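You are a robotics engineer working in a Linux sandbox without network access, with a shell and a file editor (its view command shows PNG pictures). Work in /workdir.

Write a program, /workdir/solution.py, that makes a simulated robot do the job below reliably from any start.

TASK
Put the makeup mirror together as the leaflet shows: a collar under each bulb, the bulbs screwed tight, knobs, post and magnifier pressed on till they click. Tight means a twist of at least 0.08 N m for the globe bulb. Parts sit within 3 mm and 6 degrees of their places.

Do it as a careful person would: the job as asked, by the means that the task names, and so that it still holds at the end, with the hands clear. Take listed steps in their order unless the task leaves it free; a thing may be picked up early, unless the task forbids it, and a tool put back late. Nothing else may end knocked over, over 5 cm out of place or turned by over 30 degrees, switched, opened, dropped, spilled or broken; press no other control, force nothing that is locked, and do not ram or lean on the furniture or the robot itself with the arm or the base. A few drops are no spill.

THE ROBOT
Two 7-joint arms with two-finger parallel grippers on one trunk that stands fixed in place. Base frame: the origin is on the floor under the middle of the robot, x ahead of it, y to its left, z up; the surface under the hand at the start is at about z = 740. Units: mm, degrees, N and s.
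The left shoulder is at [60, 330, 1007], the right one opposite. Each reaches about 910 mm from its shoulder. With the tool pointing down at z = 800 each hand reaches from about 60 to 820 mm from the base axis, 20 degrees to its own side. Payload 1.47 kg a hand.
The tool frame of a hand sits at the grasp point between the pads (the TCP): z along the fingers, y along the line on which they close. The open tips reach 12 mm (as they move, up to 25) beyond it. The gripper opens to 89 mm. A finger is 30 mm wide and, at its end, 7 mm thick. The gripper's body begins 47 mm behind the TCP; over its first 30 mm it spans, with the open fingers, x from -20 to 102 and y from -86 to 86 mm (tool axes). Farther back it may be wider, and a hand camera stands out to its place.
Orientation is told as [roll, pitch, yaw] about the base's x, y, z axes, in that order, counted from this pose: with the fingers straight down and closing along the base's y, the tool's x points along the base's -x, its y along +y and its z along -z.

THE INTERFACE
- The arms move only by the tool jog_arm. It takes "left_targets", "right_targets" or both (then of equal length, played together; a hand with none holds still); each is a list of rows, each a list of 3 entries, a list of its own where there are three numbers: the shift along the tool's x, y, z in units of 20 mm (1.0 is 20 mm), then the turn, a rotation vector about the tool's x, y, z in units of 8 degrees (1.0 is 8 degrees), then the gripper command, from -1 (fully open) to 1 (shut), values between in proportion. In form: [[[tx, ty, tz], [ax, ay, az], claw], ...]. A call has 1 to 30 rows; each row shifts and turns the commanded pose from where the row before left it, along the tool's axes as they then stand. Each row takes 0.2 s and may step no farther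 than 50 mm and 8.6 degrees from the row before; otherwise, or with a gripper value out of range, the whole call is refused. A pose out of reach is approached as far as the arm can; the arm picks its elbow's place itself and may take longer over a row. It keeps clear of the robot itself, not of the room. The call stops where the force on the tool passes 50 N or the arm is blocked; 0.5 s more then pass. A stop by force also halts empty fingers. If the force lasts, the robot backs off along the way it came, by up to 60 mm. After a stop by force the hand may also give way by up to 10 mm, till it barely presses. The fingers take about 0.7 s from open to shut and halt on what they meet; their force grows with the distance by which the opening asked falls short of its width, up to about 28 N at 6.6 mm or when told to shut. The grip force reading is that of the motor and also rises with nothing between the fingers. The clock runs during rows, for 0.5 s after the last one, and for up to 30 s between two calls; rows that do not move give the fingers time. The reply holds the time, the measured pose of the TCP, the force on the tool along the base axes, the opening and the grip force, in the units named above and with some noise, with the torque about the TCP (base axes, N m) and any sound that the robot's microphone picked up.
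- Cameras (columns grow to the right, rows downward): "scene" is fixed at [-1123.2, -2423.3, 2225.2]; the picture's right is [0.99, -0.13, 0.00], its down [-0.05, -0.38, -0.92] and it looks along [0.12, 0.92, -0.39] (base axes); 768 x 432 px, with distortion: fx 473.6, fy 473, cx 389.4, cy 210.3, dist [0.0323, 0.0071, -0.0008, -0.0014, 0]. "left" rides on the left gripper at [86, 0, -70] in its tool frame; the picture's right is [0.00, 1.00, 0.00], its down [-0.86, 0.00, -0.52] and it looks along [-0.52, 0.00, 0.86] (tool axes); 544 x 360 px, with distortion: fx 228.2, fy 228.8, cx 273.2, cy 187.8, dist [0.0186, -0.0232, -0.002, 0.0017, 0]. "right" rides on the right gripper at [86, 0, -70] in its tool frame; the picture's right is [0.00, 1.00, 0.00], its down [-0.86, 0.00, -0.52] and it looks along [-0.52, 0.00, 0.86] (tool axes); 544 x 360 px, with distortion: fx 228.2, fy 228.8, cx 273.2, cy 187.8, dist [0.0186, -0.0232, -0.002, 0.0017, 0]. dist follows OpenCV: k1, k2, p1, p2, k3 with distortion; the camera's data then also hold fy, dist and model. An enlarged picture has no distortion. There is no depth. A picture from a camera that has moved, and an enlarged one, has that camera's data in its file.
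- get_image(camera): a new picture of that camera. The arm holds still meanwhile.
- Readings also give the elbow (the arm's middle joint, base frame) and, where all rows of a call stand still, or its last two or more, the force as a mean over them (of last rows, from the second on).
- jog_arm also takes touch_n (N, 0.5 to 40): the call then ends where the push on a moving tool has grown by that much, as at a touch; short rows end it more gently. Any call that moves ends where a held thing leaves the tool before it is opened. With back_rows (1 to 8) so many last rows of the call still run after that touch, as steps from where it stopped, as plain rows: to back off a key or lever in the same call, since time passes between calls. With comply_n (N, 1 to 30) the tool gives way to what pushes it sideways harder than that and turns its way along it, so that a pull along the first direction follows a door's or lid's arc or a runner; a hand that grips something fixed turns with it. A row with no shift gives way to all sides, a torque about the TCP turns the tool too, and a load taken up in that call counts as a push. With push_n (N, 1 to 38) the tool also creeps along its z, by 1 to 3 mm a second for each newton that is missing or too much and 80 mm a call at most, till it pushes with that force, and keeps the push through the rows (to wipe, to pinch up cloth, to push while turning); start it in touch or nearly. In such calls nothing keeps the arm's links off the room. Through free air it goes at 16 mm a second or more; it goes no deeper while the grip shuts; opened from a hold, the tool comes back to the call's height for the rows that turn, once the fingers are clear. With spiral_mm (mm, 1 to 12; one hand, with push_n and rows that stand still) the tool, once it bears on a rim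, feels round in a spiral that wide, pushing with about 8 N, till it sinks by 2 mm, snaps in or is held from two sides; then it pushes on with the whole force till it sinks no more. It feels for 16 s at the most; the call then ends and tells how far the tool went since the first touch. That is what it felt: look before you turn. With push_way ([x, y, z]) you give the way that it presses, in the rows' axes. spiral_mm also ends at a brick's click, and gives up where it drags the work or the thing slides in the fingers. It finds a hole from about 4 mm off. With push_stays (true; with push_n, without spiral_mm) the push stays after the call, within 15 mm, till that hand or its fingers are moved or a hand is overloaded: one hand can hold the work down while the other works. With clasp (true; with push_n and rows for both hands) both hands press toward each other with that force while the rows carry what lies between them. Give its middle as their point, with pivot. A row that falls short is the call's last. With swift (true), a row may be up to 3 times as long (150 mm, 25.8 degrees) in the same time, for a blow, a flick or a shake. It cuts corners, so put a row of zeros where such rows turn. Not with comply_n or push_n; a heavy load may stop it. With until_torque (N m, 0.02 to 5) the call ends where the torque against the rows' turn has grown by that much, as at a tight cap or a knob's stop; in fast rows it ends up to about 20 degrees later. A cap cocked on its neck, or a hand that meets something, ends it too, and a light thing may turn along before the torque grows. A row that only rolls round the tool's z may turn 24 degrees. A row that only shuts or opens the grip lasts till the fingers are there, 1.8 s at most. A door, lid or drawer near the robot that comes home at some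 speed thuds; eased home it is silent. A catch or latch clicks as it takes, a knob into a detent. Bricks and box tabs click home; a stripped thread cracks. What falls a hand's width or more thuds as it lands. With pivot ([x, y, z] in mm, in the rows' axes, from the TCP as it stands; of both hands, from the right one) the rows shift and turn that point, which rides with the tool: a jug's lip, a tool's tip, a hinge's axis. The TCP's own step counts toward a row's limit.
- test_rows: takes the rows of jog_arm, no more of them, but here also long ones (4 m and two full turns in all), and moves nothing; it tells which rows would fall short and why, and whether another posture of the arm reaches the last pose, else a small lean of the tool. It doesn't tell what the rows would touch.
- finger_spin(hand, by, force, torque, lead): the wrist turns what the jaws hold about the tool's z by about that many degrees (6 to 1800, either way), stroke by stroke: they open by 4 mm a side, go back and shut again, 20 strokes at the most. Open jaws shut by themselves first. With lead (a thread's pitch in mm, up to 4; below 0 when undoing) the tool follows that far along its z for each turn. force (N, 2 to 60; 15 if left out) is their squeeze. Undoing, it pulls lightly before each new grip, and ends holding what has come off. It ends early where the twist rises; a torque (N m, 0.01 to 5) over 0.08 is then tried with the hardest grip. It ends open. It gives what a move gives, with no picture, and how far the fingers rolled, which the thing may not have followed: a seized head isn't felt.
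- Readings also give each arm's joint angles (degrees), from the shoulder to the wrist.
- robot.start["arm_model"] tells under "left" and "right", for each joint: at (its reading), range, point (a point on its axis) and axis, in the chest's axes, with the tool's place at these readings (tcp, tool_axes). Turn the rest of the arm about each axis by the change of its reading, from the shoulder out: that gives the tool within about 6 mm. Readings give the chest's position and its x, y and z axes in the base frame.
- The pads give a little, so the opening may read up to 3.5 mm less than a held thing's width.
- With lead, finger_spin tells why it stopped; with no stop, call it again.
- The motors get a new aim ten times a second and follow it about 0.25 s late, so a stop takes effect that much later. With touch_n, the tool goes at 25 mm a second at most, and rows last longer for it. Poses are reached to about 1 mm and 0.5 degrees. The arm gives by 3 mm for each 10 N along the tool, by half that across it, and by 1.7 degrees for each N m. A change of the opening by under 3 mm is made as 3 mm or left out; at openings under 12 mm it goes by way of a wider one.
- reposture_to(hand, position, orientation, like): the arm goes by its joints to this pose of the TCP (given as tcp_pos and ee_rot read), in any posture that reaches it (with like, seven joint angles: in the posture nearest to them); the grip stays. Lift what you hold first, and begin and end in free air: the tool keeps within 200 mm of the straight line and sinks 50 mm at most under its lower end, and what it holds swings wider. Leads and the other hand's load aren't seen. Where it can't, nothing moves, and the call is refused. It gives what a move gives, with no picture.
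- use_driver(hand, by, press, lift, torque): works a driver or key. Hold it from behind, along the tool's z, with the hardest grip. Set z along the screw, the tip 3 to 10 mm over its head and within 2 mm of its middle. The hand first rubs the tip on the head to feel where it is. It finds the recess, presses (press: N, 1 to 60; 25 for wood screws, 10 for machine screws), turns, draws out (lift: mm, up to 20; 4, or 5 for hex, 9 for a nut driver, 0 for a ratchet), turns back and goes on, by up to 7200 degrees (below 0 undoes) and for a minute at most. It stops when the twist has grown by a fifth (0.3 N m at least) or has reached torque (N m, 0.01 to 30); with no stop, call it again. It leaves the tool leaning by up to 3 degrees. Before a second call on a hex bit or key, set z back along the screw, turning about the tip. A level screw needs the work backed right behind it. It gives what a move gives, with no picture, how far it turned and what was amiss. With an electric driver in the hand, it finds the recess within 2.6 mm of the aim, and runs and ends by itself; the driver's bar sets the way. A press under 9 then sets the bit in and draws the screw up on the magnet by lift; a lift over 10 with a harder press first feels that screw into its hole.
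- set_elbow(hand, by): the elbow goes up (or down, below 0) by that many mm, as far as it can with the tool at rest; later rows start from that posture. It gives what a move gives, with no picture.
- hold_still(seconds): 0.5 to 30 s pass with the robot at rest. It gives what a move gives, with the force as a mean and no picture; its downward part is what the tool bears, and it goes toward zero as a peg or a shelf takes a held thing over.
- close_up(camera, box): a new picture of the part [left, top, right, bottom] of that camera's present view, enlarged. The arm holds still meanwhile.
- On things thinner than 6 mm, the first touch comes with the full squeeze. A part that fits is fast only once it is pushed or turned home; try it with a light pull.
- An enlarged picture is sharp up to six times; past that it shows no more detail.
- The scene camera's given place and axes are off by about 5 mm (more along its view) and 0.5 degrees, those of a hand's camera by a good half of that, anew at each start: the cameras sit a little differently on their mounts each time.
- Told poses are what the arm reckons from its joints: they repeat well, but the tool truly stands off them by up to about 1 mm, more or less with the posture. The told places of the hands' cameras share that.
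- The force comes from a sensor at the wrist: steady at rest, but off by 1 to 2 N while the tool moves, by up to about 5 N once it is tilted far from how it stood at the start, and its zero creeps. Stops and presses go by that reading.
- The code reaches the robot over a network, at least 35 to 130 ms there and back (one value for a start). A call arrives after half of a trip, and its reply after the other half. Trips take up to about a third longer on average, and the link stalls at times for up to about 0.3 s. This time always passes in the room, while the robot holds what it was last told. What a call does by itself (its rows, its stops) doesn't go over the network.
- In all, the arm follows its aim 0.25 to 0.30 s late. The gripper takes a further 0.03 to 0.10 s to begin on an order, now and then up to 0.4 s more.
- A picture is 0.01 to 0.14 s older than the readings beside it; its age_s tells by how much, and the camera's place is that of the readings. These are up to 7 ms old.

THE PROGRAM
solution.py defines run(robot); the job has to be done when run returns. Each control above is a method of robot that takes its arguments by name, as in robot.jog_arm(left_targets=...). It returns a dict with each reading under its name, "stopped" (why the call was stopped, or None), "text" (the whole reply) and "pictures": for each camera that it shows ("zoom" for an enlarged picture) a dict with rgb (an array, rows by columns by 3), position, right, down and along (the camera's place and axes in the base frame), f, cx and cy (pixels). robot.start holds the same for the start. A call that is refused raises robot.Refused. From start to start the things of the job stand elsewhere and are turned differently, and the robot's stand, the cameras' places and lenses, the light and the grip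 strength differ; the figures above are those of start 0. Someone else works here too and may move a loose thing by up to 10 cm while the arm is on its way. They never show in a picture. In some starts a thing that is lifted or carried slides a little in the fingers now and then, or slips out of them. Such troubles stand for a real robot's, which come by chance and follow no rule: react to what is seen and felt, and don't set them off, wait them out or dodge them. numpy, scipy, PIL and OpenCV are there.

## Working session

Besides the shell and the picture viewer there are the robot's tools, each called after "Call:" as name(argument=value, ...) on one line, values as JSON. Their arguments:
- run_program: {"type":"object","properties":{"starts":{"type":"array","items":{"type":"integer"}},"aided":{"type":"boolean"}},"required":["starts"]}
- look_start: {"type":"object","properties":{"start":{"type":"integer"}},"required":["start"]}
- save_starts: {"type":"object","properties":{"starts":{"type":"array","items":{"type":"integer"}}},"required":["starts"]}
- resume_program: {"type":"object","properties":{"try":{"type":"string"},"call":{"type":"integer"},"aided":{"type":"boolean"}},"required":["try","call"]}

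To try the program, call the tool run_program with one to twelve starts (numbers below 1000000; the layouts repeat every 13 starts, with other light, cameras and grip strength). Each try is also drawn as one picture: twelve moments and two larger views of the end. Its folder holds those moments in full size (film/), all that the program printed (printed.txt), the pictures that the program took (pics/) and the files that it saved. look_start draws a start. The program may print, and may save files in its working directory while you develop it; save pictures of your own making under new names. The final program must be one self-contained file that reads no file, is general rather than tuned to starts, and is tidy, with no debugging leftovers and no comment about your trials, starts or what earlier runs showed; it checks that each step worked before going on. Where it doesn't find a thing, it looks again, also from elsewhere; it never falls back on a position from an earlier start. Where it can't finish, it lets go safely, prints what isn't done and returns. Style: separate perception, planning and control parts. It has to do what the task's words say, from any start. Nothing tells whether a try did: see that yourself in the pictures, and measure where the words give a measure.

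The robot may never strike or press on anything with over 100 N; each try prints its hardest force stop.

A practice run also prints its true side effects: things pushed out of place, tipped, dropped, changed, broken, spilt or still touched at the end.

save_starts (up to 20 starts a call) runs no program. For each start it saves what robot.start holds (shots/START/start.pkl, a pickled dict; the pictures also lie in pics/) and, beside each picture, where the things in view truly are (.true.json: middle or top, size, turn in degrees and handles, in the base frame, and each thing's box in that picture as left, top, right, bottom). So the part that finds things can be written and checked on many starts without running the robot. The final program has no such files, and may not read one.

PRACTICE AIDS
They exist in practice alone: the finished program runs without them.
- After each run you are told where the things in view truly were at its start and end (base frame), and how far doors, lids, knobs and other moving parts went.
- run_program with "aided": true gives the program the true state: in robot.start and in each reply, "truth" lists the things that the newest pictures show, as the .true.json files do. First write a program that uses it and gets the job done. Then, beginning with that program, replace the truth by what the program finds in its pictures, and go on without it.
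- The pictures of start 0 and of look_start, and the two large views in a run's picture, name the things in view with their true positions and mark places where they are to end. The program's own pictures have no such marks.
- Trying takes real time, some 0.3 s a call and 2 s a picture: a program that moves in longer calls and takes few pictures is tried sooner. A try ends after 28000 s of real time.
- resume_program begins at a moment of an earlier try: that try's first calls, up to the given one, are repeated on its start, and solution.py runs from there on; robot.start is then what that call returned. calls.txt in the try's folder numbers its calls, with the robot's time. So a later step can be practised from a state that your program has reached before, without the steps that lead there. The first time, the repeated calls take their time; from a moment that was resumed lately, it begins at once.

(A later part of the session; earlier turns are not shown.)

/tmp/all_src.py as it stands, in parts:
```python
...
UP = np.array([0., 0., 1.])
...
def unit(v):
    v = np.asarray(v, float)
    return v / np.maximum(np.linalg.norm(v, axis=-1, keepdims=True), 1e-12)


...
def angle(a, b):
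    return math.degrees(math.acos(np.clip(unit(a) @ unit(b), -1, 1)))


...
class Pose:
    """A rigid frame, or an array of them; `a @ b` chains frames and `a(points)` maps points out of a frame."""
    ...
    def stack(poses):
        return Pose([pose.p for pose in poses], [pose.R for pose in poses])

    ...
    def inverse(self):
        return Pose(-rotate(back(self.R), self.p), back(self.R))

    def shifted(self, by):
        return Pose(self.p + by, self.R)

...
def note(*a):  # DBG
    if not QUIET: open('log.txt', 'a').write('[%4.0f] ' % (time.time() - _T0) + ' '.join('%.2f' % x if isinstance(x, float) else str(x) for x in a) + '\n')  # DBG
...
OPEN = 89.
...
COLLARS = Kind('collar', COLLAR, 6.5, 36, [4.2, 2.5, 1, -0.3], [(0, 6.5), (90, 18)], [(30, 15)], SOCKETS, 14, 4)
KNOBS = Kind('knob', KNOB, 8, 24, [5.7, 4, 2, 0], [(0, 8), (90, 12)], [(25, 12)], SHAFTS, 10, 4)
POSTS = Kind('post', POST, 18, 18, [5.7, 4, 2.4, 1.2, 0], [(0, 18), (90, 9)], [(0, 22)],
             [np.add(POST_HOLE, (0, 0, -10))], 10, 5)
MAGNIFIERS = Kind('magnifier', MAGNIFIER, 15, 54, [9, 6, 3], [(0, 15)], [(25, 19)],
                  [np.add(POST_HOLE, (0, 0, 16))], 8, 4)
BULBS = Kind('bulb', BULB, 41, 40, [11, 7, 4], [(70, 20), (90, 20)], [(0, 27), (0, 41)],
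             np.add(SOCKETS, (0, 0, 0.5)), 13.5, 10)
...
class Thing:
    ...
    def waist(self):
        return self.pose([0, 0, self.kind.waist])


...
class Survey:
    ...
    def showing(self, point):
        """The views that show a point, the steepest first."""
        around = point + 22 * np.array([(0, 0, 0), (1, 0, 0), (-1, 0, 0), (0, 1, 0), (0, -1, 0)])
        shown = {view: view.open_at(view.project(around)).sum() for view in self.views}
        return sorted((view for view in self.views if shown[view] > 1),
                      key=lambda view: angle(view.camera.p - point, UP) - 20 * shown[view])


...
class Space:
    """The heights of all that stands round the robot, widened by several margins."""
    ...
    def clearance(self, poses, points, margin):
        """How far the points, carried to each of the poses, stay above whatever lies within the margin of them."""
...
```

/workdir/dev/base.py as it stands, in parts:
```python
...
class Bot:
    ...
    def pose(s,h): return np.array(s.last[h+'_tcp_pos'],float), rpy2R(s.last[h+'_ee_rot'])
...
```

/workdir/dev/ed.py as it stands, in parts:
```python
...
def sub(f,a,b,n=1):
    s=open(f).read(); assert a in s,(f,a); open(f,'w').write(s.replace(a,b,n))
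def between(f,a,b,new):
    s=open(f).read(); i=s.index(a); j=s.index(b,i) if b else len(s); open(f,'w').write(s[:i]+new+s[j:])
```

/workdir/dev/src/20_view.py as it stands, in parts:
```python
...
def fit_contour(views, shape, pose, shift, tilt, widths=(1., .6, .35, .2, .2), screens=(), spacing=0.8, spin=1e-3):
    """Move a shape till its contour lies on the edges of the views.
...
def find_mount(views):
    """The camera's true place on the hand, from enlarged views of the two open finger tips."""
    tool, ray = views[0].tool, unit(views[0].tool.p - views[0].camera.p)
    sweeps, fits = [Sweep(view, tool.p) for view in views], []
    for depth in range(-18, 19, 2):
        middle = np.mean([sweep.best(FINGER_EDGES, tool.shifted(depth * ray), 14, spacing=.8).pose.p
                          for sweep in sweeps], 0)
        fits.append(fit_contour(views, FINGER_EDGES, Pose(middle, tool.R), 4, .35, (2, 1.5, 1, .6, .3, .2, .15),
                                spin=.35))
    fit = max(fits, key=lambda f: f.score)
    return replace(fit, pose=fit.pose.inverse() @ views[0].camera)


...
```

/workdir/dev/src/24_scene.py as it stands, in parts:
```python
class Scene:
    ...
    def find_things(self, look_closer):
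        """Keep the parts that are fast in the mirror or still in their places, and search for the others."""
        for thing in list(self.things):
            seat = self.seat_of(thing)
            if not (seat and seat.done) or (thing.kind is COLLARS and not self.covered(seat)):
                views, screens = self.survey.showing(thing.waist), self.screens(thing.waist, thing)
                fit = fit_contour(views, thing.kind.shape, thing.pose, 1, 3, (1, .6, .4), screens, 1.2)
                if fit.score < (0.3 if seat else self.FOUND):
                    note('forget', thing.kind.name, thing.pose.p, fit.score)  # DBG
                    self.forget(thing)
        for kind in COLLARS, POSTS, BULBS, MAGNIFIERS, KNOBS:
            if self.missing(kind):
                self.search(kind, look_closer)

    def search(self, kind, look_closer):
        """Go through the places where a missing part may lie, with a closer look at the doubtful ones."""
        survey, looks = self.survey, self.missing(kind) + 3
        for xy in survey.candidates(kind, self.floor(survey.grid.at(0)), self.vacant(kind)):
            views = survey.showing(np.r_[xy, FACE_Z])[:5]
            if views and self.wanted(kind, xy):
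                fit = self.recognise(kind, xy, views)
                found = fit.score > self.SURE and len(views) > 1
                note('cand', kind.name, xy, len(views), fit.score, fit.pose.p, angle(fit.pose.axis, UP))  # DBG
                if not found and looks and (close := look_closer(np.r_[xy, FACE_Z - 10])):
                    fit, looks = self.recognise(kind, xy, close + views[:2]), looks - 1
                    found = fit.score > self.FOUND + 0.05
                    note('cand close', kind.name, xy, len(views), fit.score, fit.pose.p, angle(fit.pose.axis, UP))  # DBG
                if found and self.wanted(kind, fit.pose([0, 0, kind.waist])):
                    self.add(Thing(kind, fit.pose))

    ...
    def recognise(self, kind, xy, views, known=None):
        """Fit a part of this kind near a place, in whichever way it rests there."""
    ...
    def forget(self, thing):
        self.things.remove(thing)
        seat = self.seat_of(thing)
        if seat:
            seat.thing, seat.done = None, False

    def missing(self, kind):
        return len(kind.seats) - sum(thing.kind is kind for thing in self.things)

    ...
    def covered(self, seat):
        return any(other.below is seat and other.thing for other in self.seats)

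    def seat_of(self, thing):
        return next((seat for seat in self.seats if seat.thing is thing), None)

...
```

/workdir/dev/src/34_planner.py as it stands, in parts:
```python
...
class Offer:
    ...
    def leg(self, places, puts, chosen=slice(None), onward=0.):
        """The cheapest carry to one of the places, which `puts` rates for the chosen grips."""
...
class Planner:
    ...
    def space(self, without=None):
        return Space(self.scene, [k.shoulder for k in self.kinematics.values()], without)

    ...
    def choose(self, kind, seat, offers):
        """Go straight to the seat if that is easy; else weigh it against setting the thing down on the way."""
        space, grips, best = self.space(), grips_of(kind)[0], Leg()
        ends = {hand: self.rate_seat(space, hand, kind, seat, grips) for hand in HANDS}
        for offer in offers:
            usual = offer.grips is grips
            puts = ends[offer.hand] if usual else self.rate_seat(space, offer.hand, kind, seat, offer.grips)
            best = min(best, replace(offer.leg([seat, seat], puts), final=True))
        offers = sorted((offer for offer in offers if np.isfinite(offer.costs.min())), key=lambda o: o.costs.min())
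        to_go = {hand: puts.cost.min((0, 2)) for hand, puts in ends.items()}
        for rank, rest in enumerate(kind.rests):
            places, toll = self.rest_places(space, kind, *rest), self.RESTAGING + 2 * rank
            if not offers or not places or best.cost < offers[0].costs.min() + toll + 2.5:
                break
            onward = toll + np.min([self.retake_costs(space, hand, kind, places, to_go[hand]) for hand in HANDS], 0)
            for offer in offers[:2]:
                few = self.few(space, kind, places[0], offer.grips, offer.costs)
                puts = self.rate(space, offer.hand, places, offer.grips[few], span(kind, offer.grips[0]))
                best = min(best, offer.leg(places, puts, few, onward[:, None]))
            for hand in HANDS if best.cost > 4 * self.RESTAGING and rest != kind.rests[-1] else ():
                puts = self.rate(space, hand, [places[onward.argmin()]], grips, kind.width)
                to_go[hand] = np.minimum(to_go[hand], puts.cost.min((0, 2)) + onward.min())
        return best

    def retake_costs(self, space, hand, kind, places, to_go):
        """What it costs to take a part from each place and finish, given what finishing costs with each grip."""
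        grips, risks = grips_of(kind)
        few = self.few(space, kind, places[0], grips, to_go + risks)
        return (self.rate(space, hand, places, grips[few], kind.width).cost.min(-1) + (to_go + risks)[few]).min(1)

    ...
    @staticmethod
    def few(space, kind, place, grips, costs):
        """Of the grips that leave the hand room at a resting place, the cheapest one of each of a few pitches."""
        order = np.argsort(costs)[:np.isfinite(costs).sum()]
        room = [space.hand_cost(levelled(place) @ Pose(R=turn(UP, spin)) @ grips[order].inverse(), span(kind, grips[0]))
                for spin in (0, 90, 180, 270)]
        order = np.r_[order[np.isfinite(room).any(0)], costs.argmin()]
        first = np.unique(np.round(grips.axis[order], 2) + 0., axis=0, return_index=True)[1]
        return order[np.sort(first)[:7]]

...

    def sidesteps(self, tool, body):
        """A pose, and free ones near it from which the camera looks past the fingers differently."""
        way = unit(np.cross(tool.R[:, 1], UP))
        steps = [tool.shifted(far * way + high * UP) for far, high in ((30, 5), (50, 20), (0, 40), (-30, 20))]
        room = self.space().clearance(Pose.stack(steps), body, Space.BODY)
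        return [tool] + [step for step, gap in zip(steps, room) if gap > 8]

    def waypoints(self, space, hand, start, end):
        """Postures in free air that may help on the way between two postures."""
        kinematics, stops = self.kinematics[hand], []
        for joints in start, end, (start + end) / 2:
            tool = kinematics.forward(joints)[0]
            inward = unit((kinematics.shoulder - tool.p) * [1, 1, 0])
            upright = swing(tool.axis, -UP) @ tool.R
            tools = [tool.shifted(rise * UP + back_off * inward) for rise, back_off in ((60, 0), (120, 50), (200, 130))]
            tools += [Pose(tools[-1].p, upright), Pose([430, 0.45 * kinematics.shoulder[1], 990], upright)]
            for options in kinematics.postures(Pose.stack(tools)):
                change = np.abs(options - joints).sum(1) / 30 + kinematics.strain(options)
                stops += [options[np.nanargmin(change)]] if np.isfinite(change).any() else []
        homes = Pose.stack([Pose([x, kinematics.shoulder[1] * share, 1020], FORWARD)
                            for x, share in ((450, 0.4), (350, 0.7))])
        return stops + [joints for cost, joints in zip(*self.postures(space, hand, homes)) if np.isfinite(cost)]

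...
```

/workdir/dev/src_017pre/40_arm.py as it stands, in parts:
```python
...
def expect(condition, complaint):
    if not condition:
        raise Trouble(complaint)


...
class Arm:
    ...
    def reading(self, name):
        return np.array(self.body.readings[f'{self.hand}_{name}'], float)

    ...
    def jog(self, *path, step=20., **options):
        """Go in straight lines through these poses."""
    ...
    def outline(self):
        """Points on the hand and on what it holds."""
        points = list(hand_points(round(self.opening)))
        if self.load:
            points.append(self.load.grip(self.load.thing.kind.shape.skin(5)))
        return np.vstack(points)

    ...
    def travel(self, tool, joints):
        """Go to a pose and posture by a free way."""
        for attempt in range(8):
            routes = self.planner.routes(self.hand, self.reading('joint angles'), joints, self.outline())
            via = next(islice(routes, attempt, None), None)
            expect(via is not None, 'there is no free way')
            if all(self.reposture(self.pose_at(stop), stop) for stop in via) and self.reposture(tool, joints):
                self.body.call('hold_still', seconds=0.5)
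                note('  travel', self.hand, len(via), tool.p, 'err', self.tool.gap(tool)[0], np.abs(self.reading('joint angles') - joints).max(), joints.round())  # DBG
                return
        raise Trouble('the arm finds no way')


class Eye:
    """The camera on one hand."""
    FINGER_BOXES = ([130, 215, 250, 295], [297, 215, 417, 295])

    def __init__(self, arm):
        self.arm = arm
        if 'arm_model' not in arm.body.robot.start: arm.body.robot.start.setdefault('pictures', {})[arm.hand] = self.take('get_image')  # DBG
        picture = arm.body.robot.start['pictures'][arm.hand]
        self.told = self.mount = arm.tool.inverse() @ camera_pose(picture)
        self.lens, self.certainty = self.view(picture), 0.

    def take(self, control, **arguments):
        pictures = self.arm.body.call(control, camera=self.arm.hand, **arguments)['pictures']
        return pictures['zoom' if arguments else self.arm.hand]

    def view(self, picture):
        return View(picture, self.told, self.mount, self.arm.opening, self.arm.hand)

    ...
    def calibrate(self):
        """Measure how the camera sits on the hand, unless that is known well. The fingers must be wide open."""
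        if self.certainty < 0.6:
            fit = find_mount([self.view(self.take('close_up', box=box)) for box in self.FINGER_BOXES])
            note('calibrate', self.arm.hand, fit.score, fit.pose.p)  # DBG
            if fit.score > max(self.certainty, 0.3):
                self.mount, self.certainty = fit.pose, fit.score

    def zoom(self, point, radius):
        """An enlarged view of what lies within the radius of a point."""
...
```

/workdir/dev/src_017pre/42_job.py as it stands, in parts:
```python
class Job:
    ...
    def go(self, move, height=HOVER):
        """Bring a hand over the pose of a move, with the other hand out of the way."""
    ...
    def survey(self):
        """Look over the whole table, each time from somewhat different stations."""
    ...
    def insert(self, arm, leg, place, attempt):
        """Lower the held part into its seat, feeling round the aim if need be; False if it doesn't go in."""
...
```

```bash
cd /workdir; cat dev/src/42_job.py
```

```text
class Job:
    """Works through the seats in the leaflet's order, and looks afresh whenever a step goes wrong."""
    STATIONS = {'right': [((x, y, 1060), (x, y, 745)) for x, y in
                          ((400, -430), (560, -430), (720, -430), (720, -130), (560, -130), (400, -130))],
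                'left': [((x, 130, 1060), (x, 130, 745)) for x in (400, 560, 720)] +
                        [((x, 200, 1080), (x + 15, 400, 745)) for x in (700, 570, 420)]}
    STATION_SHIFTS = ((0, 0, 0), (-45, -50, 0), (25, 45, -20), (-30, 40, 20))
    PATIENCE = 5

    def __init__(self, robot):
        start = robot.start
        if 'arm_model' not in start: start = dict(start, arm_model=pickle.load(open('/workdir/shots/0/start.pkl', 'rb'))['arm_model'])  # DBG
        self.body, self.scene = Body(robot), Scene()
        chest = np.array(start['chest position'])
        self.planner = Planner(self.scene, {hand: Kinematics(start['arm_model'][hand], chest) for hand in HANDS})
        self.arms = {hand: Arm(self.body, hand, self.planner) for hand in HANDS}
        self.eyes = {hand: Eye(arm) for hand, arm in self.arms.items()}
        self.surveys, self.stale, self.last_move = 0, True, None

    def run(self):
        while seat := self.next_seat():
            self.last_move = None
            note('== call', self.body.__dict__.get('calls', 0), seat.kind.name, seat.at, 'survey' if self.stale else 'secure' if seat.thing else 'bring')  # DBG
            try:
                if self.stale:
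                    self.survey()
                elif seat.thing:
                    self.secure(seat)
                else:
                    self.bring(seat)
            except Exception as trouble:
                if not isinstance(trouble, Trouble): import traceback; note('CRASH', traceback.format_exc())  # DBG
                print(f'{seat.kind.name}: {trouble}')
                note('TROUBLE', trouble); self.nt = getattr(self, 'nt', 0) + 1  # DBG
                pickle.dump(dict(room=self.scene.room[::1].astype(np.int16), table=(self.scene.table.low, self.scene.table.high), poses={k: (getattr(self.scene, k).p, getattr(self.scene, k).R) for k in ('mat', 'mirror', 'tray', 'holder') if getattr(self.scene, k)}, things=[(t.kind.name, t.pose.p, t.pose.R) for t in self.scene.things], joints={h: a.reading('joint angles') for h, a in self.arms.items()}, move=self.last_move and (self.last_move.hand, self.last_move.tool.p, self.last_move.tool.R, self.last_move.joints)), open(f'trouble{self.nt}.pkl', 'wb'))  # DBG
                if self.nt >= 8: print('DEV STOP'); return  # DBG
                seat.setbacks += 1
                self.recover()
        self.finish()

    def next_seat(self):
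        """The earliest step that can still be done; within a step, the seats far from the arms come first."""
        def order(seat):
            shoulders = [kinematics.shoulder for kinematics in self.planner.kinematics.values()]
            reach = np.linalg.norm(self.scene.place(seat).p - shoulders, axis=1).min() if self.scene.mirror else 0
            return LEAFLET_ORDER.index(seat.kind), seat.thing is None, int(seat.setbacks), -reach

        if self.scene.mirror is None and self.surveys >= self.PATIENCE:
            return None
        return min((seat for seat in self.scene.seats if not seat.done and seat.setbacks < self.PATIENCE and
                    (seat.below is None or seat.below.done)), key=order, default=None)

    def recover(self):
        """Put down what is held, and distrust what was known of the table."""
        self.stale = True
        if self.last_move:
            self.planner.failures.append((self.last_move.hand, self.last_move.tool))
        for arm in self.arms.values():
            with suppress(Trouble):
                if arm.tool.p[2] < FACE_Z + 100:
                    arm.rise(40)
                if arm.load:
                    self.let_go(arm)

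    def finish(self):
        for hand in HANDS:
            with suppress(Trouble):
                self.park(hand)
        undone = Counter(seat.kind.name for seat in self.scene.seats if not seat.done)
        if undone:
            print('Not done:', ', '.join(f'{count} x {name}' for name, count in undone.items()))
        else:
            print('The mirror is put together.')

    # Moving about and looking

    def park(self, hand):
        arm = self.arms[hand]
        if arm.tool.gap(PARKING[hand])[0] > 10:
            move = self.planner.reach(hand, PARKING[hand])
            arm.travel(move.tool, move.joints)

    def go(self, move, height=HOVER):
        """Bring a hand over the pose of a move, with the other hand out of the way."""
        expect(move and np.isfinite(move.cost), 'no way was found to get at it')
        self.park(HANDS[move.hand == 'left'])
        arm, self.last_move = self.arms[move.hand], move
        arm.travel(move.tool.shifted(height * UP), move.joints)
        if not arm.load:
            arm.set_opening(move.opening)
        return arm, self.eyes[move.hand]

    def survey(self):
        """Look over the whole table, each time from somewhat different stations."""
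        shift, pictures = np.array(self.STATION_SHIFTS[self.surveys % len(self.STATION_SHIFTS)]), []
        self.surveys += 1
        for hand, stations in self.STATIONS.items():
            eye = self.eyes[hand]
            for place, target in stations:
                with suppress(Trouble):
                    self.go(self.planner.look(hand, eye.mount, place + shift, target + shift * [1, 1, 0]), 0)
                    pictures.append((eye, eye.take('get_image')))
                    eye.calibrate()
        expect(pictures, 'the hands cannot look over the table')
        if not self.scene.mirror and self.scene.find_mirror(Survey([eye.view(picture) for eye, picture in pictures])):
            for hand in HANDS:
                with suppress(Trouble):
                    self.true_up(hand)
        survey = Survey([eye.view(picture) for eye, picture in pictures])
        pickle.dump([(v.hand, v.rgb, v.tool.p, v.tool.R, v.camera.p, v.camera.R, v.focal, v.centre, v.dist) for v in survey.views], open(f'survey{self.surveys}.pkl', 'wb'))  # DBG
        pickle.dump({h: (e.told.p, e.told.R, e.mount.p, e.mount.R) for h, e in self.eyes.items()}, open('mounts.pkl', 'wb'))  # DBG
        expect(self.scene.update(survey, self.look_closer), 'the mirror was not found')
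        note('survey: mirror', self.scene.mirror.p, 'missing', {k.name: self.scene.missing(k) for k in LEAFLET_ORDER if self.scene.missing(k)})  # DBG
        self.stale = False

    def true_up(self, hand):
        """Refine the tilt of a hand's camera by spinning the hand over the nearest socket."""
        shoulder, eye, views = self.planner.kinematics[hand].shoulder, self.eyes[hand], []
        socket = min((self.scene.mirror @ Pose(at) for at in SOCKETS), key=lambda s: np.linalg.norm(s.p - shoulder))
        for heading in -80, 0, 80:
            self.go(self.planner.reach(hand, Pose(socket.p + 190 * UP, turn(UP, heading) @ FORWARD)), 0)
            views.append(eye.zoom(socket(SOCKET.middle), 25))
        eye.mount = true_mount(views, socket)

    def look_closer(self, point):
        """An enlarged view of a point, if a hand can get one."""
        moves = [self.planner.look(hand, eye.mount, point + [x, y, 250], point) for hand, eye in self.eyes.items()
                 for x, y in ((0, 0), (-90, -math.copysign(110, point[1])))]
        with suppress(Trouble):
            return [self.go(min(moves, key=lambda move: move.cost), 0)[1].zoom(point, 50)]
        return []

    def sight(self, seat, arm):
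        """The exact place of a seat, seen from where the hand hovers or, if need be, from beside that."""
        scene, eye, hover = self.scene, self.eyes[arm.hand], arm.tool

        def marks_from(tool):
            return scene.marks_in_sight(seat, eye.outlook(tool), arm.held(tool))

        def doubt(tool):
            return -min(0.75, sum(share for _, at, share in marks_from(tool) if not at[:2].any()))

        for tool in sorted(self.planner.sidesteps(hover, arm.outline()), key=doubt)[:3]:
            if tool is not hover or arm.tool.gap(hover)[0] > 5:
                arm.jog(tool)
            marks = marks_from(arm.tool)
            views = [eye.zoom(scene.place(seat)(at + shape.middle), shape.radius + 12) for shape, at, _ in marks]
            if place := marks and scene.sight(seat, marks, views, arm.held(arm.tool)):
                return place
        raise Trouble('the seat is not where it was')

    # Carrying

    def bring(self, seat):
        """Carry a part to its seat, or to a place from which it can be taken better."""
        scene = self.scene
        things = scene.loose(seat.kind)
        expect(things, 'none was found')
        strays = [thing for thing in things if np.linalg.norm((thing.waist - scene.place(seat).p)[:2]) < 40]
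        leg = self.planner.carry(seat.kind, scene.place(seat), strays or things)
        if leg.take: note(' plan', leg.take.hand, leg.cost, 'final' if leg.final else 'STAGE', leg.thing.waist, angle(leg.thing.pose.axis, UP), 'tilt', angle(leg.take.tool.axis, -UP), angle(leg.put.tool.axis, -UP), 'grip', leg.grip([0, 0, seat.kind.waist]), 'open', leg.take.opening)  # DBG
        if arm := self.take(leg):
            self.deliver(seat, arm, leg)
        else:
            seat.setbacks += 0.25

    def deliver(self, seat, arm, leg):
        """Put the held part where the plan says, and plan anew if it sits otherwise in the hand."""
        for attempt in range(5):
            self.go(leg.put)
            self.check_grip(arm, trust=0 if attempt else 0.04)
            place = self.sight(seat, arm) if leg.final else leg.goal
            distance, turned = aligned(leg.put.tool, arm.load.grip, place).gap(leg.put.tool)
            if turned > 6 or distance > 8:
                leg = self.planner.carry_on(leg.thing, arm.hand, arm.load.grip, self.scene.place(seat))
                note(' replan', distance, turned, leg.cost, leg.final)  # DBG
            elif not leg.final:
                seat.setbacks += 0.5
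                self.put_down(arm, leg)
                return
            elif self.insert(arm, leg, place, attempt):
                seat.thing = self.release(arm, leg.put.opening)
                felt = place.inverse()(seat.thing.pose.p)[2]
                seat.done = min(felt, self.inspect(seat, arm, place)) < 1 and seat.kind is COLLARS
                return
        raise Trouble('it does not go into its seat')

    def take(self, leg):
        """Pick a part up; gives the arm, or None if the part lies so differently that the plan is void."""
        arm, eye = self.go(leg.take)
        thing, kind = leg.thing, leg.thing.kind
        fit = self.scene.recognise(kind, thing.waist[:2], [eye.zoom(thing.waist, 0.8 * kind.width + 18)], thing)
        note('  take', fit.score, fit.share, fit.pose.p - thing.pose.p, angle(fit.pose.axis, thing.pose.axis), fit.pose([0, 0, kind.waist]))  # DBG
        if fit.score < Scene.FOUND:
            self.scene.forget(thing)
            raise Trouble('it is not where it was seen')
        thing.pose, tool = fit.pose, aligned(leg.take.tool, leg.grip, fit.pose)
        distance, turned = tool.gap(leg.take.tool)
        if distance > 5 or turned > 10:
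            return None
        with arm.retreating():
            arm.lower(tool.shifted(20 * approach(tool)), tool.shifted(8 * approach(tool)))
            arm.settle(tool.shifted(8 * approach(tool)), 0.7)
            arm.feel(tool)
            expect(arm.tool.gap(tool)[0] < 2.5, 'the fingers do not get round it')
            arm.set_opening(0)
            note('  shut', arm.opening, arm.tool.p - tool.p, arm.reading('contact_force'))  # DBG
            if not -4 < arm.opening - span(kind, leg.grip) < 2.5:
                arm.set_opening(leg.take.opening)
                raise Trouble('the fingers did not take it properly')
            grip = arm.tool.inverse() @ thing.pose
            arm.load = Load(thing, grip.shifted([0, leg.grip.p[1] - grip.p[1], 0]), replace(leg.take, tool=tool))
            self.scene.forget(thing)
        return arm

    def check_grip(self, arm, trust):
        """Make sure that the part is still in the hand, and measure how it sits there."""
        load, eye = arm.load, self.eyes[arm.hand]
        kind = load.thing.kind
        expect(arm.opening > 3, 'it slipped out of the fingers')
        view = eye.zoom(arm.part([0, 0, kind.shape.high / 2]), max(kind.shape.radius, kind.shape.high / 2) + 10)
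        fit = find_grip(kind, load.grip, view.placed(Pose(), eye.mount, arm.opening), trust)
        expect(fit.score > 0.3, 'it cannot be made out in the hand')
        load.grip = fit.pose

    def insert(self, arm, leg, place, attempt):
        """Lower the held part into its seat, feeling round the aim if need be; False if it doesn't go in."""
        kind, grip = leg.thing.kind, arm.load.grip

        def over(height, offset):
            return aligned(leg.put.tool, grip, place.shifted(offset + height * place.axis))

        def height():
            return (arm.part.p - place.p) @ place.axis

        offsets = [np.zeros(3)] + [(0.9 + 0.3 * attempt) * leaning(90, 45 * attempt + a) for a in range(0, 360, 90)]
        arm.jog(over(HOVER, 0))
        arm.lower(over(kind.meets + 4, 0))
        for offset in offsets:
            arm.settle(over(kind.meets + 2, offset), 0.6, grip.p)
            idle = arm.reading('contact_force')
            note('  aim', offset, 'err', arm.part.p - over(kind.meets + 2, offset)(grip.p))  # DBG
            arm.feel(over(-1, offset))
            note('  felt', height(), arm.part.p - place.p)  # DBG
            before = np.inf
            while kind.holds - 0.5 < height() < before - 0.7:
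                before = height()
                arm.push(7, -place.axis, idle)
                note('  pushed', height(), arm.part.p - place.p)  # DBG
            expect(arm.opening > 3, 'it slipped out of the fingers')
            if height() < max(kind.holds + 1, kind.meets / 2):
                return True
            arm.rise(kind.meets + 3 - height())
        arm.rise(HOVER - kind.meets)
        return False

    def release(self, arm, opening):
        """Open the fingers and draw the hand back; gives the thing, which is part of the scene again."""
        thing = Thing(arm.load.thing.kind, arm.part)
        arm.set_opening(opening)
        arm.load = None
        self.scene.things.append(thing)
        arm.jog(arm.tool.shifted(20 * approach(arm.tool)), arm.tool.shifted(HOVER * UP), step=10)
        return thing

    def put_down(self, arm, leg):
        """Lower the held part till it touches the table, and leave it there."""
        tool = aligned(leg.put.tool, arm.load.grip, leg.goal)
        arm.feel(tool.shifted(12 * UP), force=4.5, step=4)
        arm.feel(tool.shifted(-3 * UP))
        self.release(arm, leg.put.opening)

    def let_go(self, arm):
        """Get rid of a held part gently: on a free spot, else where it came from, else right below."""
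        thing, grip, take = arm.load.thing, arm.load.grip, arm.load.take
        arm.stay(2)
        if arm.opening < 3:
            arm.load = None
            return None
        for leg in self.planner.set_down(thing, arm.hand, grip), Leg(goal=thing.pose, put=take):
            with suppress(Trouble):
                self.go(leg.put)
                return self.put_down(arm, leg)
        arm.feel(arm.tool.shifted((TABLE_Z - arm.part.p[2]) * UP), step=3)
        self.release(arm, take.opening)

    # Making fast

    def inspect(self, seat, arm, place=None):
        """See that a part stands in its seat, unless it is hidden; gives its height over its final place."""
        scene, thing = self.scene, seat.thing
        place = place or scene.place(seat)
        fit = scene.seated(seat, place, self.eyes[arm.hand].zoom(thing.waist, seat.kind.shape.radius + 20))
        local = place.inverse() @ fit.pose
        note('  inspect', seat.kind.name, fit.score, fit.share, local.p, angle(local.axis, UP))  # DBG
        if fit.share > 0.35:
            thing.pose = scene.place(seat) @ local
            if fit.score < Scene.FOUND or not scene.stands_in(thing, seat):
                scene.forget(thing)
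                raise Trouble('it does not stand in its seat')
        return scene.place(seat).inverse()(thing.pose.p)[2]

    def secure(self, seat):
        if seat.kind is BULBS:
            self.screw(seat)
        else:
            self.press(seat)
        seat.done, seat.thing.pose = True, self.scene.place(seat)

    def press(self, seat):
        """Press a part home with the tips of the shut fingers, harder and harder till it clicks."""
        move = self.planner.press(seat.thing)
        arm, _ = self.go(move)
        self.inspect(seat, arm)
        clicks, down = self.body.clicks, -self.scene.mirror.axis
        with arm.retreating():
            arm.lower(move.tool.shifted(6 * UP))
            idle = arm.reading('contact_force')
            expect(arm.feel(move.tool.shifted(-6 * UP)), 'it is not there to be pressed')
            note('  press touch', arm.tool.p - move.tool.p, angle(move.tool.axis, -UP))  # DBG
            for force in (10,) if seat.kind is COLLARS else (15, 27, 38):
                if self.body.clicks == clicks:
                    arm.push(force, down, idle)
            if self.body.clicks == clicks and seat.kind is not COLLARS:
                arm.rise(3)
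                arm.feel(arm.tool.shifted(22 * down), force=40, step=0.8)
        if self.body.clicks == clicks:
            expect(self.inspect(seat, arm) < 1.8, 'it does not go home')

    def screw(self, seat):
        """Screw a bulb in, stroke by stroke, till it is tight."""
        move, stroke = self.planner.screw(seat.thing, self.scene.place(seat))
        note(' screw plan', move.hand, move.cost, stroke, angle(move.tool.axis, -UP) if move.hand else 0)  # DBG
        arm, _ = self.go(move)
        grip = move.tool.inverse() @ self.scene.place(seat)
        height = max(self.inspect(seat, arm), 0)
        place, total = self.scene.place(seat), 0

        def at(turned, height):
            return place.shifted(height * place.axis) @ Pose(R=turn(UP, -turned)) @ grip.inverse()

        with arm.retreating(move.opening):
            arm.lower(at(0, height))
            for _ in range(math.ceil(BULB_TURNS * 360 / stroke)):
                arm.settle(at(0, height), 0.7, grip([0, 0, BULBS.waist]))
                idle = arm.reading('ft_torque')
                arm.set_opening(0)
                expect(-4 < arm.opening - BULBS.width < 2.5, 'the fingers did not take it properly')
                f0 = arm.reading('contact_force')  # DBG
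                angles = np.linspace(0, stroke, math.ceil(stroke / 7.6) + 1)
                stopped = arm.jog(*(at(a, height - BULB_LEAD * a / 360) for a in angles[1:]), until_torque=1.2 * TIGHT)
                turned = arm.tool.gap(at(0, height))[1]
                note('  stroke', turned, height, f0, arm.reading('contact_force'), arm.reading('ft_torque') - idle, arm.opening, bool(stopped))  # DBG
                total += turned
                if stopped and self.tighten(arm, place, idle):
                    break
                height = max(height - BULB_LEAD * turned / 360, 0)
                arm.set_opening(move.opening)
                arm.jog(*(at(a, height) for a in angles[1:][angles[1:] < turned - 1][::-1]), at(0, height))
            else:
                raise Trouble('it does not get tight')
        expect(self.inspect(seat, arm) < 2.5 or total > 2.5 * 360, 'it is stuck before it is home')

    @staticmethod
    def tighten(arm, place, idle):
        """Turn on degree by degree; True once the bulb resists with well over the twist that is asked for."""
        for step in range(35):
            arm.jog(arm.tool.turned(turn(place.axis, -1), place.p))
            twist = (arm.reading('ft_torque') - idle) @ place.axis
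            note('  tighten', twist, arm.reading('contact_force'))  # DBG
            if twist > 3 * TIGHT or (step > 1 and twist < TIGHT / 2):
                break
        return twist > 3 * TIGHT


def run(robot):
    Job(robot).run()
```

```bash
cd /workdir/dev && cp -r src src_018 && cd src && cat > /tmp/e1.py <<'EOF'
exec(open('/workdir/dev/ed.py').read())
sub('20_view.py', "    fit = max(fits, key=lambda f: f.score)\n    return replace(fit, pose=fit.pose.inverse() @ views[0].camera)", "    fit = max(fits, key=lambda f: f.evidence)\n    return replace(fit, pose=fit.pose.inverse() @ views[0].camera)")
sub('40_arm.py', "    FINGER_BOXES = ([130, 215, 250, 295], [297, 215, 417, 295])\n", "")
sub('40_arm.py', """        if self.certainty < 0.6:
            fit = find_mount([self.view(self.take('close_up', box=box)) for box in self.FINGER_BOXES])""",
"""        if self.certainty < 0.85:
            fit = find_mount([self.zoom(self.arm.tool([0, side * OPEN / 2, 10]), 21) for side in (-1, 1)])""")
sub('40_arm.py', "if fit.score > max(self.certainty, 0.3):", "if fit.score > max(self.certainty, 0.7):")
sub('40_arm.py', '''        """Go to a pose and posture by a free way."""
        for attempt in range(8):
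            routes = self.planner.routes(self.hand, self.reading('joint angles'), joints, self.outline())
            via = next(islice(routes, attempt, None), None)
            expect(via is not None, 'there is no free way')
''', '''        """Go to a pose and posture by a free way. With a load the robot keeps to that way only in short steps."""
        for attempt in range(8):
            here = self.reading('joint angles')
            via = next(islice(self.planner.routes(self.hand, here, joints, self.outline()), attempt, None), None)
            expect(via is not None, 'there is no free way')
            if self.load:
                via = [stop for a, b in zip([here, *via], [*via, joints])
                       for stop in np.linspace(a, b, int(np.abs(b - a).max() / 22) + 2)[1:]][:-1]
''')
sub('34_planner.py', "few = self.few(space, kind, places[0], offer.grips, offer.costs)", "few = self.few(space, kind, places, offer.grips, offer.costs)")
sub('34_planner.py', "few = self.few(space, kind, places[0], grips, to_go + risks)", "few = self.few(space, kind, places, grips, to_go + risks)")
sub('34_planner.py', "def few(space, kind, place, grips, costs):", "def few(space, kind, places, grips, costs):")
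sub('34_planner.py', "                for spin in (0, 90, 180, 270)]", "                for place, spin in product(places[:12:3], (0, 90, 180, 270))]")
between('24_scene.py', "        for thing in list(self.things):\n            seat = self.seat_of(thing)", "    def search(self, kind, look_closer):", '''        fast = [seat.thing for seat in self.seats if seat.done]
        self.verify([thing for thing in self.things if thing not in fast])
        for kind in filter(self.missing, (COLLARS, POSTS, BULBS, MAGNIFIERS, KNOBS)):
            self.search(kind, look_closer)
        bare = [seat.thing for seat in self.seats if seat.done and seat.kind is COLLARS and not self.covered(seat)]
        if not self.missing(BULBS) and not self.verify(bare):
            self.search(COLLARS, look_closer)

    def verify(self, things):
        """Forget those of the things that the survey doesn't show in their places; True if it shows them all."""
        for thing in things:
            views, screens = self.survey.showing(thing.waist), self.screens(thing.waist, thing)
            fit = fit_contour(views, thing.kind.shape, thing.pose, 1, 3, (1, .6, .4), screens, 1.2)
            if fit.score < (0.3 if self.seat_of(thing) else self.FOUND):
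                note('forget', thing.kind.name, thing.pose.p, fit.score)  # DBG
                self.forget(thing)
        return all(thing in self.things for thing in things)

''')
between('34_planner.py', "    def sidesteps(self, tool, body):", "    def waypoints(", '''    def sidesteps(self, tool, body, steps):
        """The free ones of the poses that lie (ahead, aside, above) from a pose; `body` outlines the hand."""
        ahead = unit(np.cross(tool.R[:, 1], UP))
        tools = [tool.shifted(step @ np.array([ahead, np.cross(UP, ahead), UP])) for step in np.array(steps)]
        room = self.space().clearance(Pose.stack(tools), body, Space.BODY)
        return [tool for tool, gap in zip(tools, room) if gap > 8]

''')
sub('42_job.py', "        for tool in sorted(self.planner.sidesteps(hover, arm.outline()), key=doubt)[:3]:",
 "        beside = self.planner.sidesteps(hover, arm.outline(), [(30, 0, 5), (50, 0, 20), (0, 0, 40), (-30, 0, 20)])\n        for tool in sorted([hover] + beside, key=doubt)[:3]:")
sub('42_job.py', '''    # Carrying
''', '''    def examine(self, thing, arm):
        """Close views of a part below the hand. How a lying one is tilted shows only with a view from the side."""
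        eye, hover, radius = self.eyes[arm.hand], arm.tool, 0.8 * thing.kind.width + 18
        views = [eye.zoom(thing.waist, radius)]
        if angle(thing.pose.axis, UP) > 45:
            beside = self.planner.sidesteps(hover, arm.outline(), [(0, 55, 25), (0, -55, 25)])
            for tool in sorted(beside, key=lambda t: math.hypot(t.p[0] - 400, t.p[1]))[:1]:
                arm.jog(tool)
                views.append(eye.zoom(thing.waist, radius))
                arm.jog(hover)
        return views

    # Carrying
''')
sub('42_job.py', '''        arm, eye = self.go(leg.take)
        thing, kind = leg.thing, leg.thing.kind
        fit = self.scene.recognise(kind, thing.waist[:2], [eye.zoom(thing.waist, 0.8 * kind.width + 18)], thing)''',
'''        arm, _ = self.go(leg.take)
        thing, kind = leg.thing, leg.thing.kind
        fit = self.scene.recognise(kind, thing.waist[:2], self.examine(thing, arm), thing)''')
sub('42_job.py', '''        for attempt in range(5):
            self.go(leg.put)
''', '''        misses = 0
        for attempt in range(5):
            self.go(leg.put)
''')
sub('42_job.py', "            elif self.insert(arm, leg, place, attempt):", "            elif self.insert(arm, leg, place, misses):")
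sub('42_job.py', '''and seat.kind is COLLARS
                return
''', '''and seat.kind is COLLARS
                return
            elif (misses := misses + 1) == 2:
                break
''')
EOF
cat /workdir/dev/ed.py; python3 /tmp/e1.py; cd /workdir; python3 dev/build.py; grep -n "def search" -B22 dev/src/24_scene.py | head -40; grep -n "def sidesteps" -A10 dev/src/34_planner.py
```

```text
import os
os.chdir('/workdir/dev/src')
def sub(f,a,b,n=1):
    s=open(f).read(); assert a in s,(f,a); open(f,'w').write(s.replace(a,b,n))
def between(f,a,b,new):
    s=open(f).read(); i=s.index(a); j=s.index(b,i) if b else len(s); open(f,'w').write(s[:i]+new+s[j:])
2147 lines
undefined set() unused {'os', 'SHAFT'}
unused methods []
long []
72-        note('holder', [(round(float(f.score), 2), f.points, f.pose.p[:2].round()) for f in fits])  # DBG
73-
74-    def find_things(self, look_closer):
75-        """Keep the parts that are fast in the mirror or still in their places, and search for the others."""
76-        fast = [seat.thing for seat in self.seats if seat.done]
77-        self.verify([thing for thing in self.things if thing not in fast])
78-        for kind in filter(self.missing, (COLLARS, POSTS, BULBS, MAGNIFIERS, KNOBS)):
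79-            self.search(kind, look_closer)
80-        bare = [seat.thing for seat in self.seats if seat.done and seat.kind is COLLARS and not self.covered(seat)]
81-        if not self.missing(BULBS) and not self.verify(bare):
82-            self.search(COLLARS, look_closer)
83-
84-    def verify(self, things):
85-        """Forget those of the things that the survey doesn't show in their places; True if it shows them all."""
86-        for thing in things:
87-            views, screens = self.survey.showing(thing.waist), self.screens(thing.waist, thing)
88-            fit = fit_contour(views, thing.kind.shape, thing.pose, 1, 3, (1, .6, .4), screens, 1.2)
89-            if fit.score < (0.3 if self.seat_of(thing) else self.FOUND):
90-                note('forget', thing.kind.name, thing.pose.p, fit.score)  # DBG
91-                self.forget(thing)
92-        return all(thing in self.things for thing in things)
93-
94:    def search(self, kind, look_closer):
311:    def sidesteps(self, tool, body, steps):
312-        """The free ones of the poses that lie (ahead, aside, above) from a pose; `body` outlines the hand."""
313-        ahead = unit(np.cross(tool.R[:, 1], UP))
314-        tools = [tool.shifted(step @ np.array([ahead, np.cross(UP, ahead), UP])) for step in np.array(steps)]
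315-        room = self.space().clearance(Pose.stack(tools), body, Space.BODY)
316-        return [tool for tool, gap in zip(tools, room) if gap > 8]
317-
318-    def waypoints(self, space, hand, start, end):
319-        """Postures in free air that may help on the way between two postures."""
320-        kinematics, stops = self.kinematics[hand], []
321-        for joints in start, end, (start + end) / 2:
```

```bash
cd /workdir; cat /tmp/w5.py; echo ------; cat /tmp/t8.py; echo -----; cat dev/lib.py; nproc; free -g
```

```text
exec(open('/workdir/dev/lib.py').read())
C,d=trouble_of('018_start69',2); P=Planner(C,kins())
for s in C.seats:
    if s.thing: s.done=True
kind=POSTS; seat=C.place([s for s in C.seats if s.kind is POSTS][0]); thing=C.loose(POSTS)[0]
space=P.space(without=thing); offers=[]
for hand,(grips,risks) in product(HANDS,[grips_of(kind),end_grips_of(kind)]):
    takes=P.rate(space,hand,[thing.pose],grips,span(kind,grips[0])); c=takes.cost[0].min(-1)+risks
    print(hand,len(risks),np.isfinite(c).sum(),c.min()); offers.append(Offer(thing,hand,grips,c,takes))
space=P.space(); grips=grips_of(kind)[0]
ends={h:P.rate_seat(space,h,kind,seat,grips) for h in HANDS}; to_go={h:p.cost.min((0,2)) for h,p in ends.items()}
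pit=lambda g:np.degrees(np.arctan2(-g.axis[...,0],-g.axis[...,2])).round()
for h in HANDS: print(h,'to_go',{int(p):round(float(to_go[h][pit(grips)==p].min()),1) for p in np.unique(pit(grips)) if np.isfinite(to_go[h][pit(grips)==p].min())})
for rest in kind.rests:
    places=P.rest_places(space,kind,*rest); print(rest,len(places),np.unique([p([0,0,18]).round() for p in places],axis=0))
    if places:
      for h in HANDS:
        r=P.rate(space,h,places[:24],grips,kind.width).cost.min((0,2)); print(h,{int(p):round(float(r[pit(grips)==p].min()),1) for p in np.unique(pit(grips)) if np.isfinite(r[pit(grips)==p].min())})
def gd(k,g):
    w=g([0,0,k.waist]); return 'p%.0f x%.1f d%.1f'%(math.degrees(math.atan2(-g.axis[0],-g.axis[2])),w[0],tip_depth(k.width)-w[2])
up=P.rate(space,'right',P.rest_places(space,kind,0,18)[:1],grips,18).cost.min((0,2))
ly=P.rate(space,'right',P.rest_places(space,kind,90,9)[:12],grips,18).cost.min((0,2))
for i in np.flatnonzero(np.isfinite(ly)&(np.isfinite(up)|np.isfinite(to_go['right']))): print(gd(kind,grips[i]),round(ly[i],1),round(up[i],1),round(to_go['right'][i],1),round(grips_of(kind)[1][i],1))
L=P.carry(kind,seat,[thing]); print(L.cost)
of=Planner.few
def few(space,kind,place,grips,costs):
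    r=of(space,kind,place,grips,costs); print('few',angle(place.axis,UP),[(gd(kind,grips[i]),round(float(costs[i]),1)) for i in r]); return r
Planner.few=staticmethod(few)
L=P.carry(kind,seat,[thing]); print(L.cost)
------
exec(open('/workdir/dev/lib.py').read())
os.chdir('/tmp'); QUIET=True
def gd(k,g):
    w=g([0,0,k.waist]); return 'p%.0f%s x%.0f d%.0f'%(math.degrees(math.atan2(-g.axis[0],-g.axis[2])),'s%.0f'%math.degrees(math.asin(np.clip(g.axis[1],-1,1))) if abs(g.axis[1])>.1 else '',w[0],tip_depth(k.width)-w[2])
only=os.environ.get('ONLY','')
for s in [int(a) for a in sys.argv[1:]]:
    C=scene_of(s); P=Planner(C,kins()); t=time.time(); print('==',s,s%13)
    for ss,c,h in (43,[583.3,-246.3,758],42),(50,[554,-173.5,758],-58):
        if ss==s and C.missing(POSTS): C.add(Thing(POSTS,Pose.along(np.array(c)-17*leaning(90,h),leaning(90,h))))
    J={h:P.reach(h,PARKING[h]).joints for h in HANDS}; PK=dict(J)
    def go(m,load=None):
        o=''
        for h,j,op,ld in (HANDS[m.hand=='left'],PK[HANDS[m.hand=='left']],50,None),(m.hand,m.joints,m.opening,load):
            if J[h] is j: continue
            body=np.vstack(list(hand_points(round(op)))+([ld[1](ld[0].shape.skin(5))] if ld else []))
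            r=next(P.routes(h,J[h],j,body),None)
            if r is None: o+='!ROUTE'; pickle.dump((h,J[h],j,body,[(t.kind.name,t.pose.p,t.pose.R) for t in C.things]),open(f'/tmp/route{s}.pkl','wb'))
            elif len(r)>1: o+='~%d'%len(r)
            J[h]=j
        return o
    for k in LEAFLET_ORDER:
        seats=sorted([x for x in C.seats if x.kind is k],key=lambda x:-min(np.linalg.norm(C.place(x).p-K.shoulder) for K in P.kinematics.values()))
        out=[]
        for seat in seats:
            o=''
            if only and k.name not in only:
                if C.loose(k): seat.thing=C.loose(k)[0]; seat.thing.pose=C.place(seat); seat.done=True
                continue
            for n in range(4):
                if not C.loose(k): break
                L=P.carry(k,C.place(seat),C.loose(k))
                if not np.isfinite(L.cost): o+='FAIL'; break
                o+=go(L.take); C.things.remove(L.thing); o+=go(replace(L.put,opening=k.width),(k,L.grip)); C.things.append(L.thing)
                o+='%s%.1f%s%s'%(L.take.hand[0],L.cost,'[%s]'%gd(k,L.grip) if L.cost>3 or not L.final else '','' if L.final else '>%.0f>'%angle(L.goal.axis,UP))
                L.thing.pose=L.goal
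                if L.final:
                    seat.thing=L.thing; seat.done=True
                    if k is BULBS: m,st=P.screw(L.thing,L.goal); o+='S%d/%.0f'%(st,angle(m.tool.axis,-UP) if m.hand else -1); o+=go(m) if m.hand else 'FAIL'
                    elif k is not COLLARS: m=P.press(L.thing); o+='P%.0f'%(m.cost)+go(m)
                    break
            out.append(o)
        if out: print(k.name[:3],' | '.join(out))
    print(round(time.time()-t),'s')
-----
import glob,json,pickle,os,sys
_src=''.join(open(f).read() for f in sorted(glob.glob('/workdir/dev/src/*.py')))
open('/tmp/all_src.py','w').write(_src)
exec(compile(_src,'/tmp/all_src.py','exec'))
NOM=Pose([86,0,-70],Rotation.from_matrix(np.array([[0,1,0],[-.856,0,-.517],[-.517,0,.856]]).T).as_matrix())
def loadpic(png):
    d=json.load(open(png[:-4]+'.json')); d['rgb']=cv2.imread(png)[:,:,::-1].copy(); return d
def overlay(view,items,scale=1,crop=None):
    im=cv2.resize(view.rgb[:,:,::-1],None,fx=scale,fy=scale,interpolation=cv2.INTER_CUBIC).copy(); allp=[]
    for it in items:
        o=Outline(view,it[0],it[1],screens=it[2] if len(it)>2 else ())
        if len(o.points)<2: continue
        off,w,_=o.match(.2)
        for (u,v),ww in zip((o.pixels+.5)*scale-.5,w): cv2.circle(im,(int(round(u)),int(round(v))),1,(0,255,0) if ww>.4 else (0,0,255),-1); allp.append((u,v))
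    if crop and allp:
        a=np.array(allp); lo=np.maximum(a.min(0)-crop,0).astype(int); hi=(a.max(0)+crop).astype(int); im=im[lo[1]:hi[1],lo[0]:hi[0]]
    return im[::-1,::-1].copy()
def sheet(ims,cols,out='/tmp/z.png',cell=(400,330),labels=None):
    cs=[]
    for i,im in enumerate(ims):
        s=min(cell[0]/im.shape[1],cell[1]/im.shape[0]); im=cv2.resize(im,None,fx=s,fy=s,interpolation=cv2.INTER_AREA); c=np.zeros((cell[1],cell[0],3),np.uint8); c[:im.shape[0],:im.shape[1]]=im[:cell[1],:cell[0]]
        if labels: cv2.putText(c,str(labels[i]),(3,cell[1]-6),0,.45,(0,255,255),1)
        cs.append(c)
    while len(cs)%cols: cs.append(cs[0]*0)
    cv2.imwrite(out,np.vstack([np.hstack(cs[i:i+cols]) for i in range(0,len(cs),cols)]))
def V(png,op=89): return View(loadpic(png),NOM,NOM,op)
def tune(d,ev,steps=(1,.5,.2,.2,.1),keys=None):
    s,fs=ev(d,None)
    for st in steps:
        for key in keys or d:
            for sg in (1,-1):
                while True:
                    e=dict(d); e[key]=round(d[key]+sg*st,2)
                    try: s2,f2=ev(e,fs)
                    except Exception: break
                    if s2<=s: break
                    d,s,fs=e,s2,f2
    return d,s,fs
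STARTS=[26,27,28,29,30,31,33,34,35,36,37,38]
def data(s): return pickle.load(open(f'/workdir/runs/012_start{s}/data.pkl','rb'))
def told(D,h):
    st=D['start']; return Pose(st[h+'_tcp_pos'],Rotation.from_euler('xyz',st[h+'_ee_rot'],degrees=True).as_matrix()@TOOL_DOWN).inverse()@camera_pose(st['pictures'][h])
np.set_printoptions(precision=2,suppress=True,linewidth=200)
def calib(vs):
    sh=FINGER_EDGES; sw=[Sweep(v,v.tool.p) for v in vs]; out=[]
    for dz in (-6,-3,0,3,6):
        st=vs[0].tool.shifted(dz*unit(vs[0].tool.p-vs[0].camera.p))
        p=np.mean([s.best(sh,st,9,spacing=.8).pose.p for s in sw],0)
        out.append(fit_contour(vs,sh,Pose(p,st.R),4,.35,widths=(2,1.5,1,.6,.3,.2,.15),spin=.35))
    f=max(out,key=lambda f:f.score); return f.pose.inverse()@vs[0].camera
def load(s):
    D=data(s); D['told']={h:told(D,h) for h in HANDS}; D['mount']={h:Pose(*m) for h,m in pickle.load(open('/workdir/dev/mounts.pkl','rb'))[s].items()}
    D['V']=lambda p,h: View(p,D['told'][h],D['mount'][h],89,h)
    for v in D['views']: v['v']=D['V'](v['pic'],v['hand'])
    M=[t for t in D['truth'] if t['name']=='makeup mirror'][0]; D['M']=Pose([*M['centre'][:2],775],turn(UP,M['yaw']))
    return D
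def scene_of(s):
    d=pickle.load(open(f'/tmp/scene{s}.pkl','rb')); C=Scene(); C.room=cv2.resize(d['room'].astype(np.float32),C.GRID.shape[::-1],interpolation=cv2.INTER_NEAREST); C.table=Box(*d['table'])
    for k,v in d['poses'].items(): setattr(C,k,Pose(*v))
    C.wall=C.mat@Pose([C.table.low[0],0,0])
    K={k.name:k for k in LEAFLET_ORDER}
    for n,p,R in d['things']: C.add(Thing(K[n],Pose(p,R)))
    return C
def kins():
    st=pickle.load(open('/workdir/shots/0/start.pkl','rb')); return {h:Kinematics(st['arm_model'][h],np.array(st['chest position'])) for h in HANDS}
def survey_of(run,n=1):
    vs=[]
    for h,rgb,tp,tR,cp,cR,f,c,d in pickle.load(open(f'/workdir/runs/{run}/survey{n}.pkl','rb')):
        m=Pose(tp,tR).inverse()@Pose(cp,cR)
        vs.append(View(dict(rgb=rgb,position=cp,right=cR[:,0],down=cR[:,1],along=cR[:,2],f=f[0],fy=f[1],cx=c[0],cy=c[1],dist=d),m,m,89,h))
    return Survey(vs)
def run_pics(run):
    run='/workdir/runs/'+run
    calls=[l.split() for l in open(run+'/calls.txt') if l[0].isdigit()]
    nums=[(int(c[0]),c[3]) for c in calls if c[3] in('close_up','get_image')]
    ps=sorted((p for p in glob.glob(run+'/pics/*.png') if not p.split('/')[-1].startswith('000')),key=lambda p:int(p.split('/')[-1].split('_')[0]))
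    return [(n,k,p) for (n,k),p in zip(nums,ps)]
def run_view(run,png,op=89,hand=None):
    M=pickle.load(open(f'/workdir/runs/{run}/mounts.pkl','rb')); pic=loadpic(png)
    hand=hand or pic.get('camera') or pic.get('of')
    m=M[hand]; return View(pic,Pose(m[0],m[1]),Pose(m[2],m[3]),op,hand)

def trouble_of(run,n):
    d=pickle.load(open(f'/workdir/runs/{run}/trouble{n}.pkl','rb')); C=Scene(); C.room=cv2.resize(d['room'].astype(np.float32),C.GRID.shape[::-1],interpolation=cv2.INTER_NEAREST); C.table=Box(*d['table'])
    for k,v in d['poses'].items(): setattr(C,k,Pose(*v))
    C.wall=C.mat@Pose([C.table.low[0],0,0])
    K={k.name:k for k in LEAFLET_ORDER}
    for n,p,R in d['things']: C.add(Thing(K[n],Pose(p,R)))
    return C,d
2
               total        used        free      shared  buff/cache   available
Mem:               3           0           3           0           0           3
Swap:              0           0           0
```

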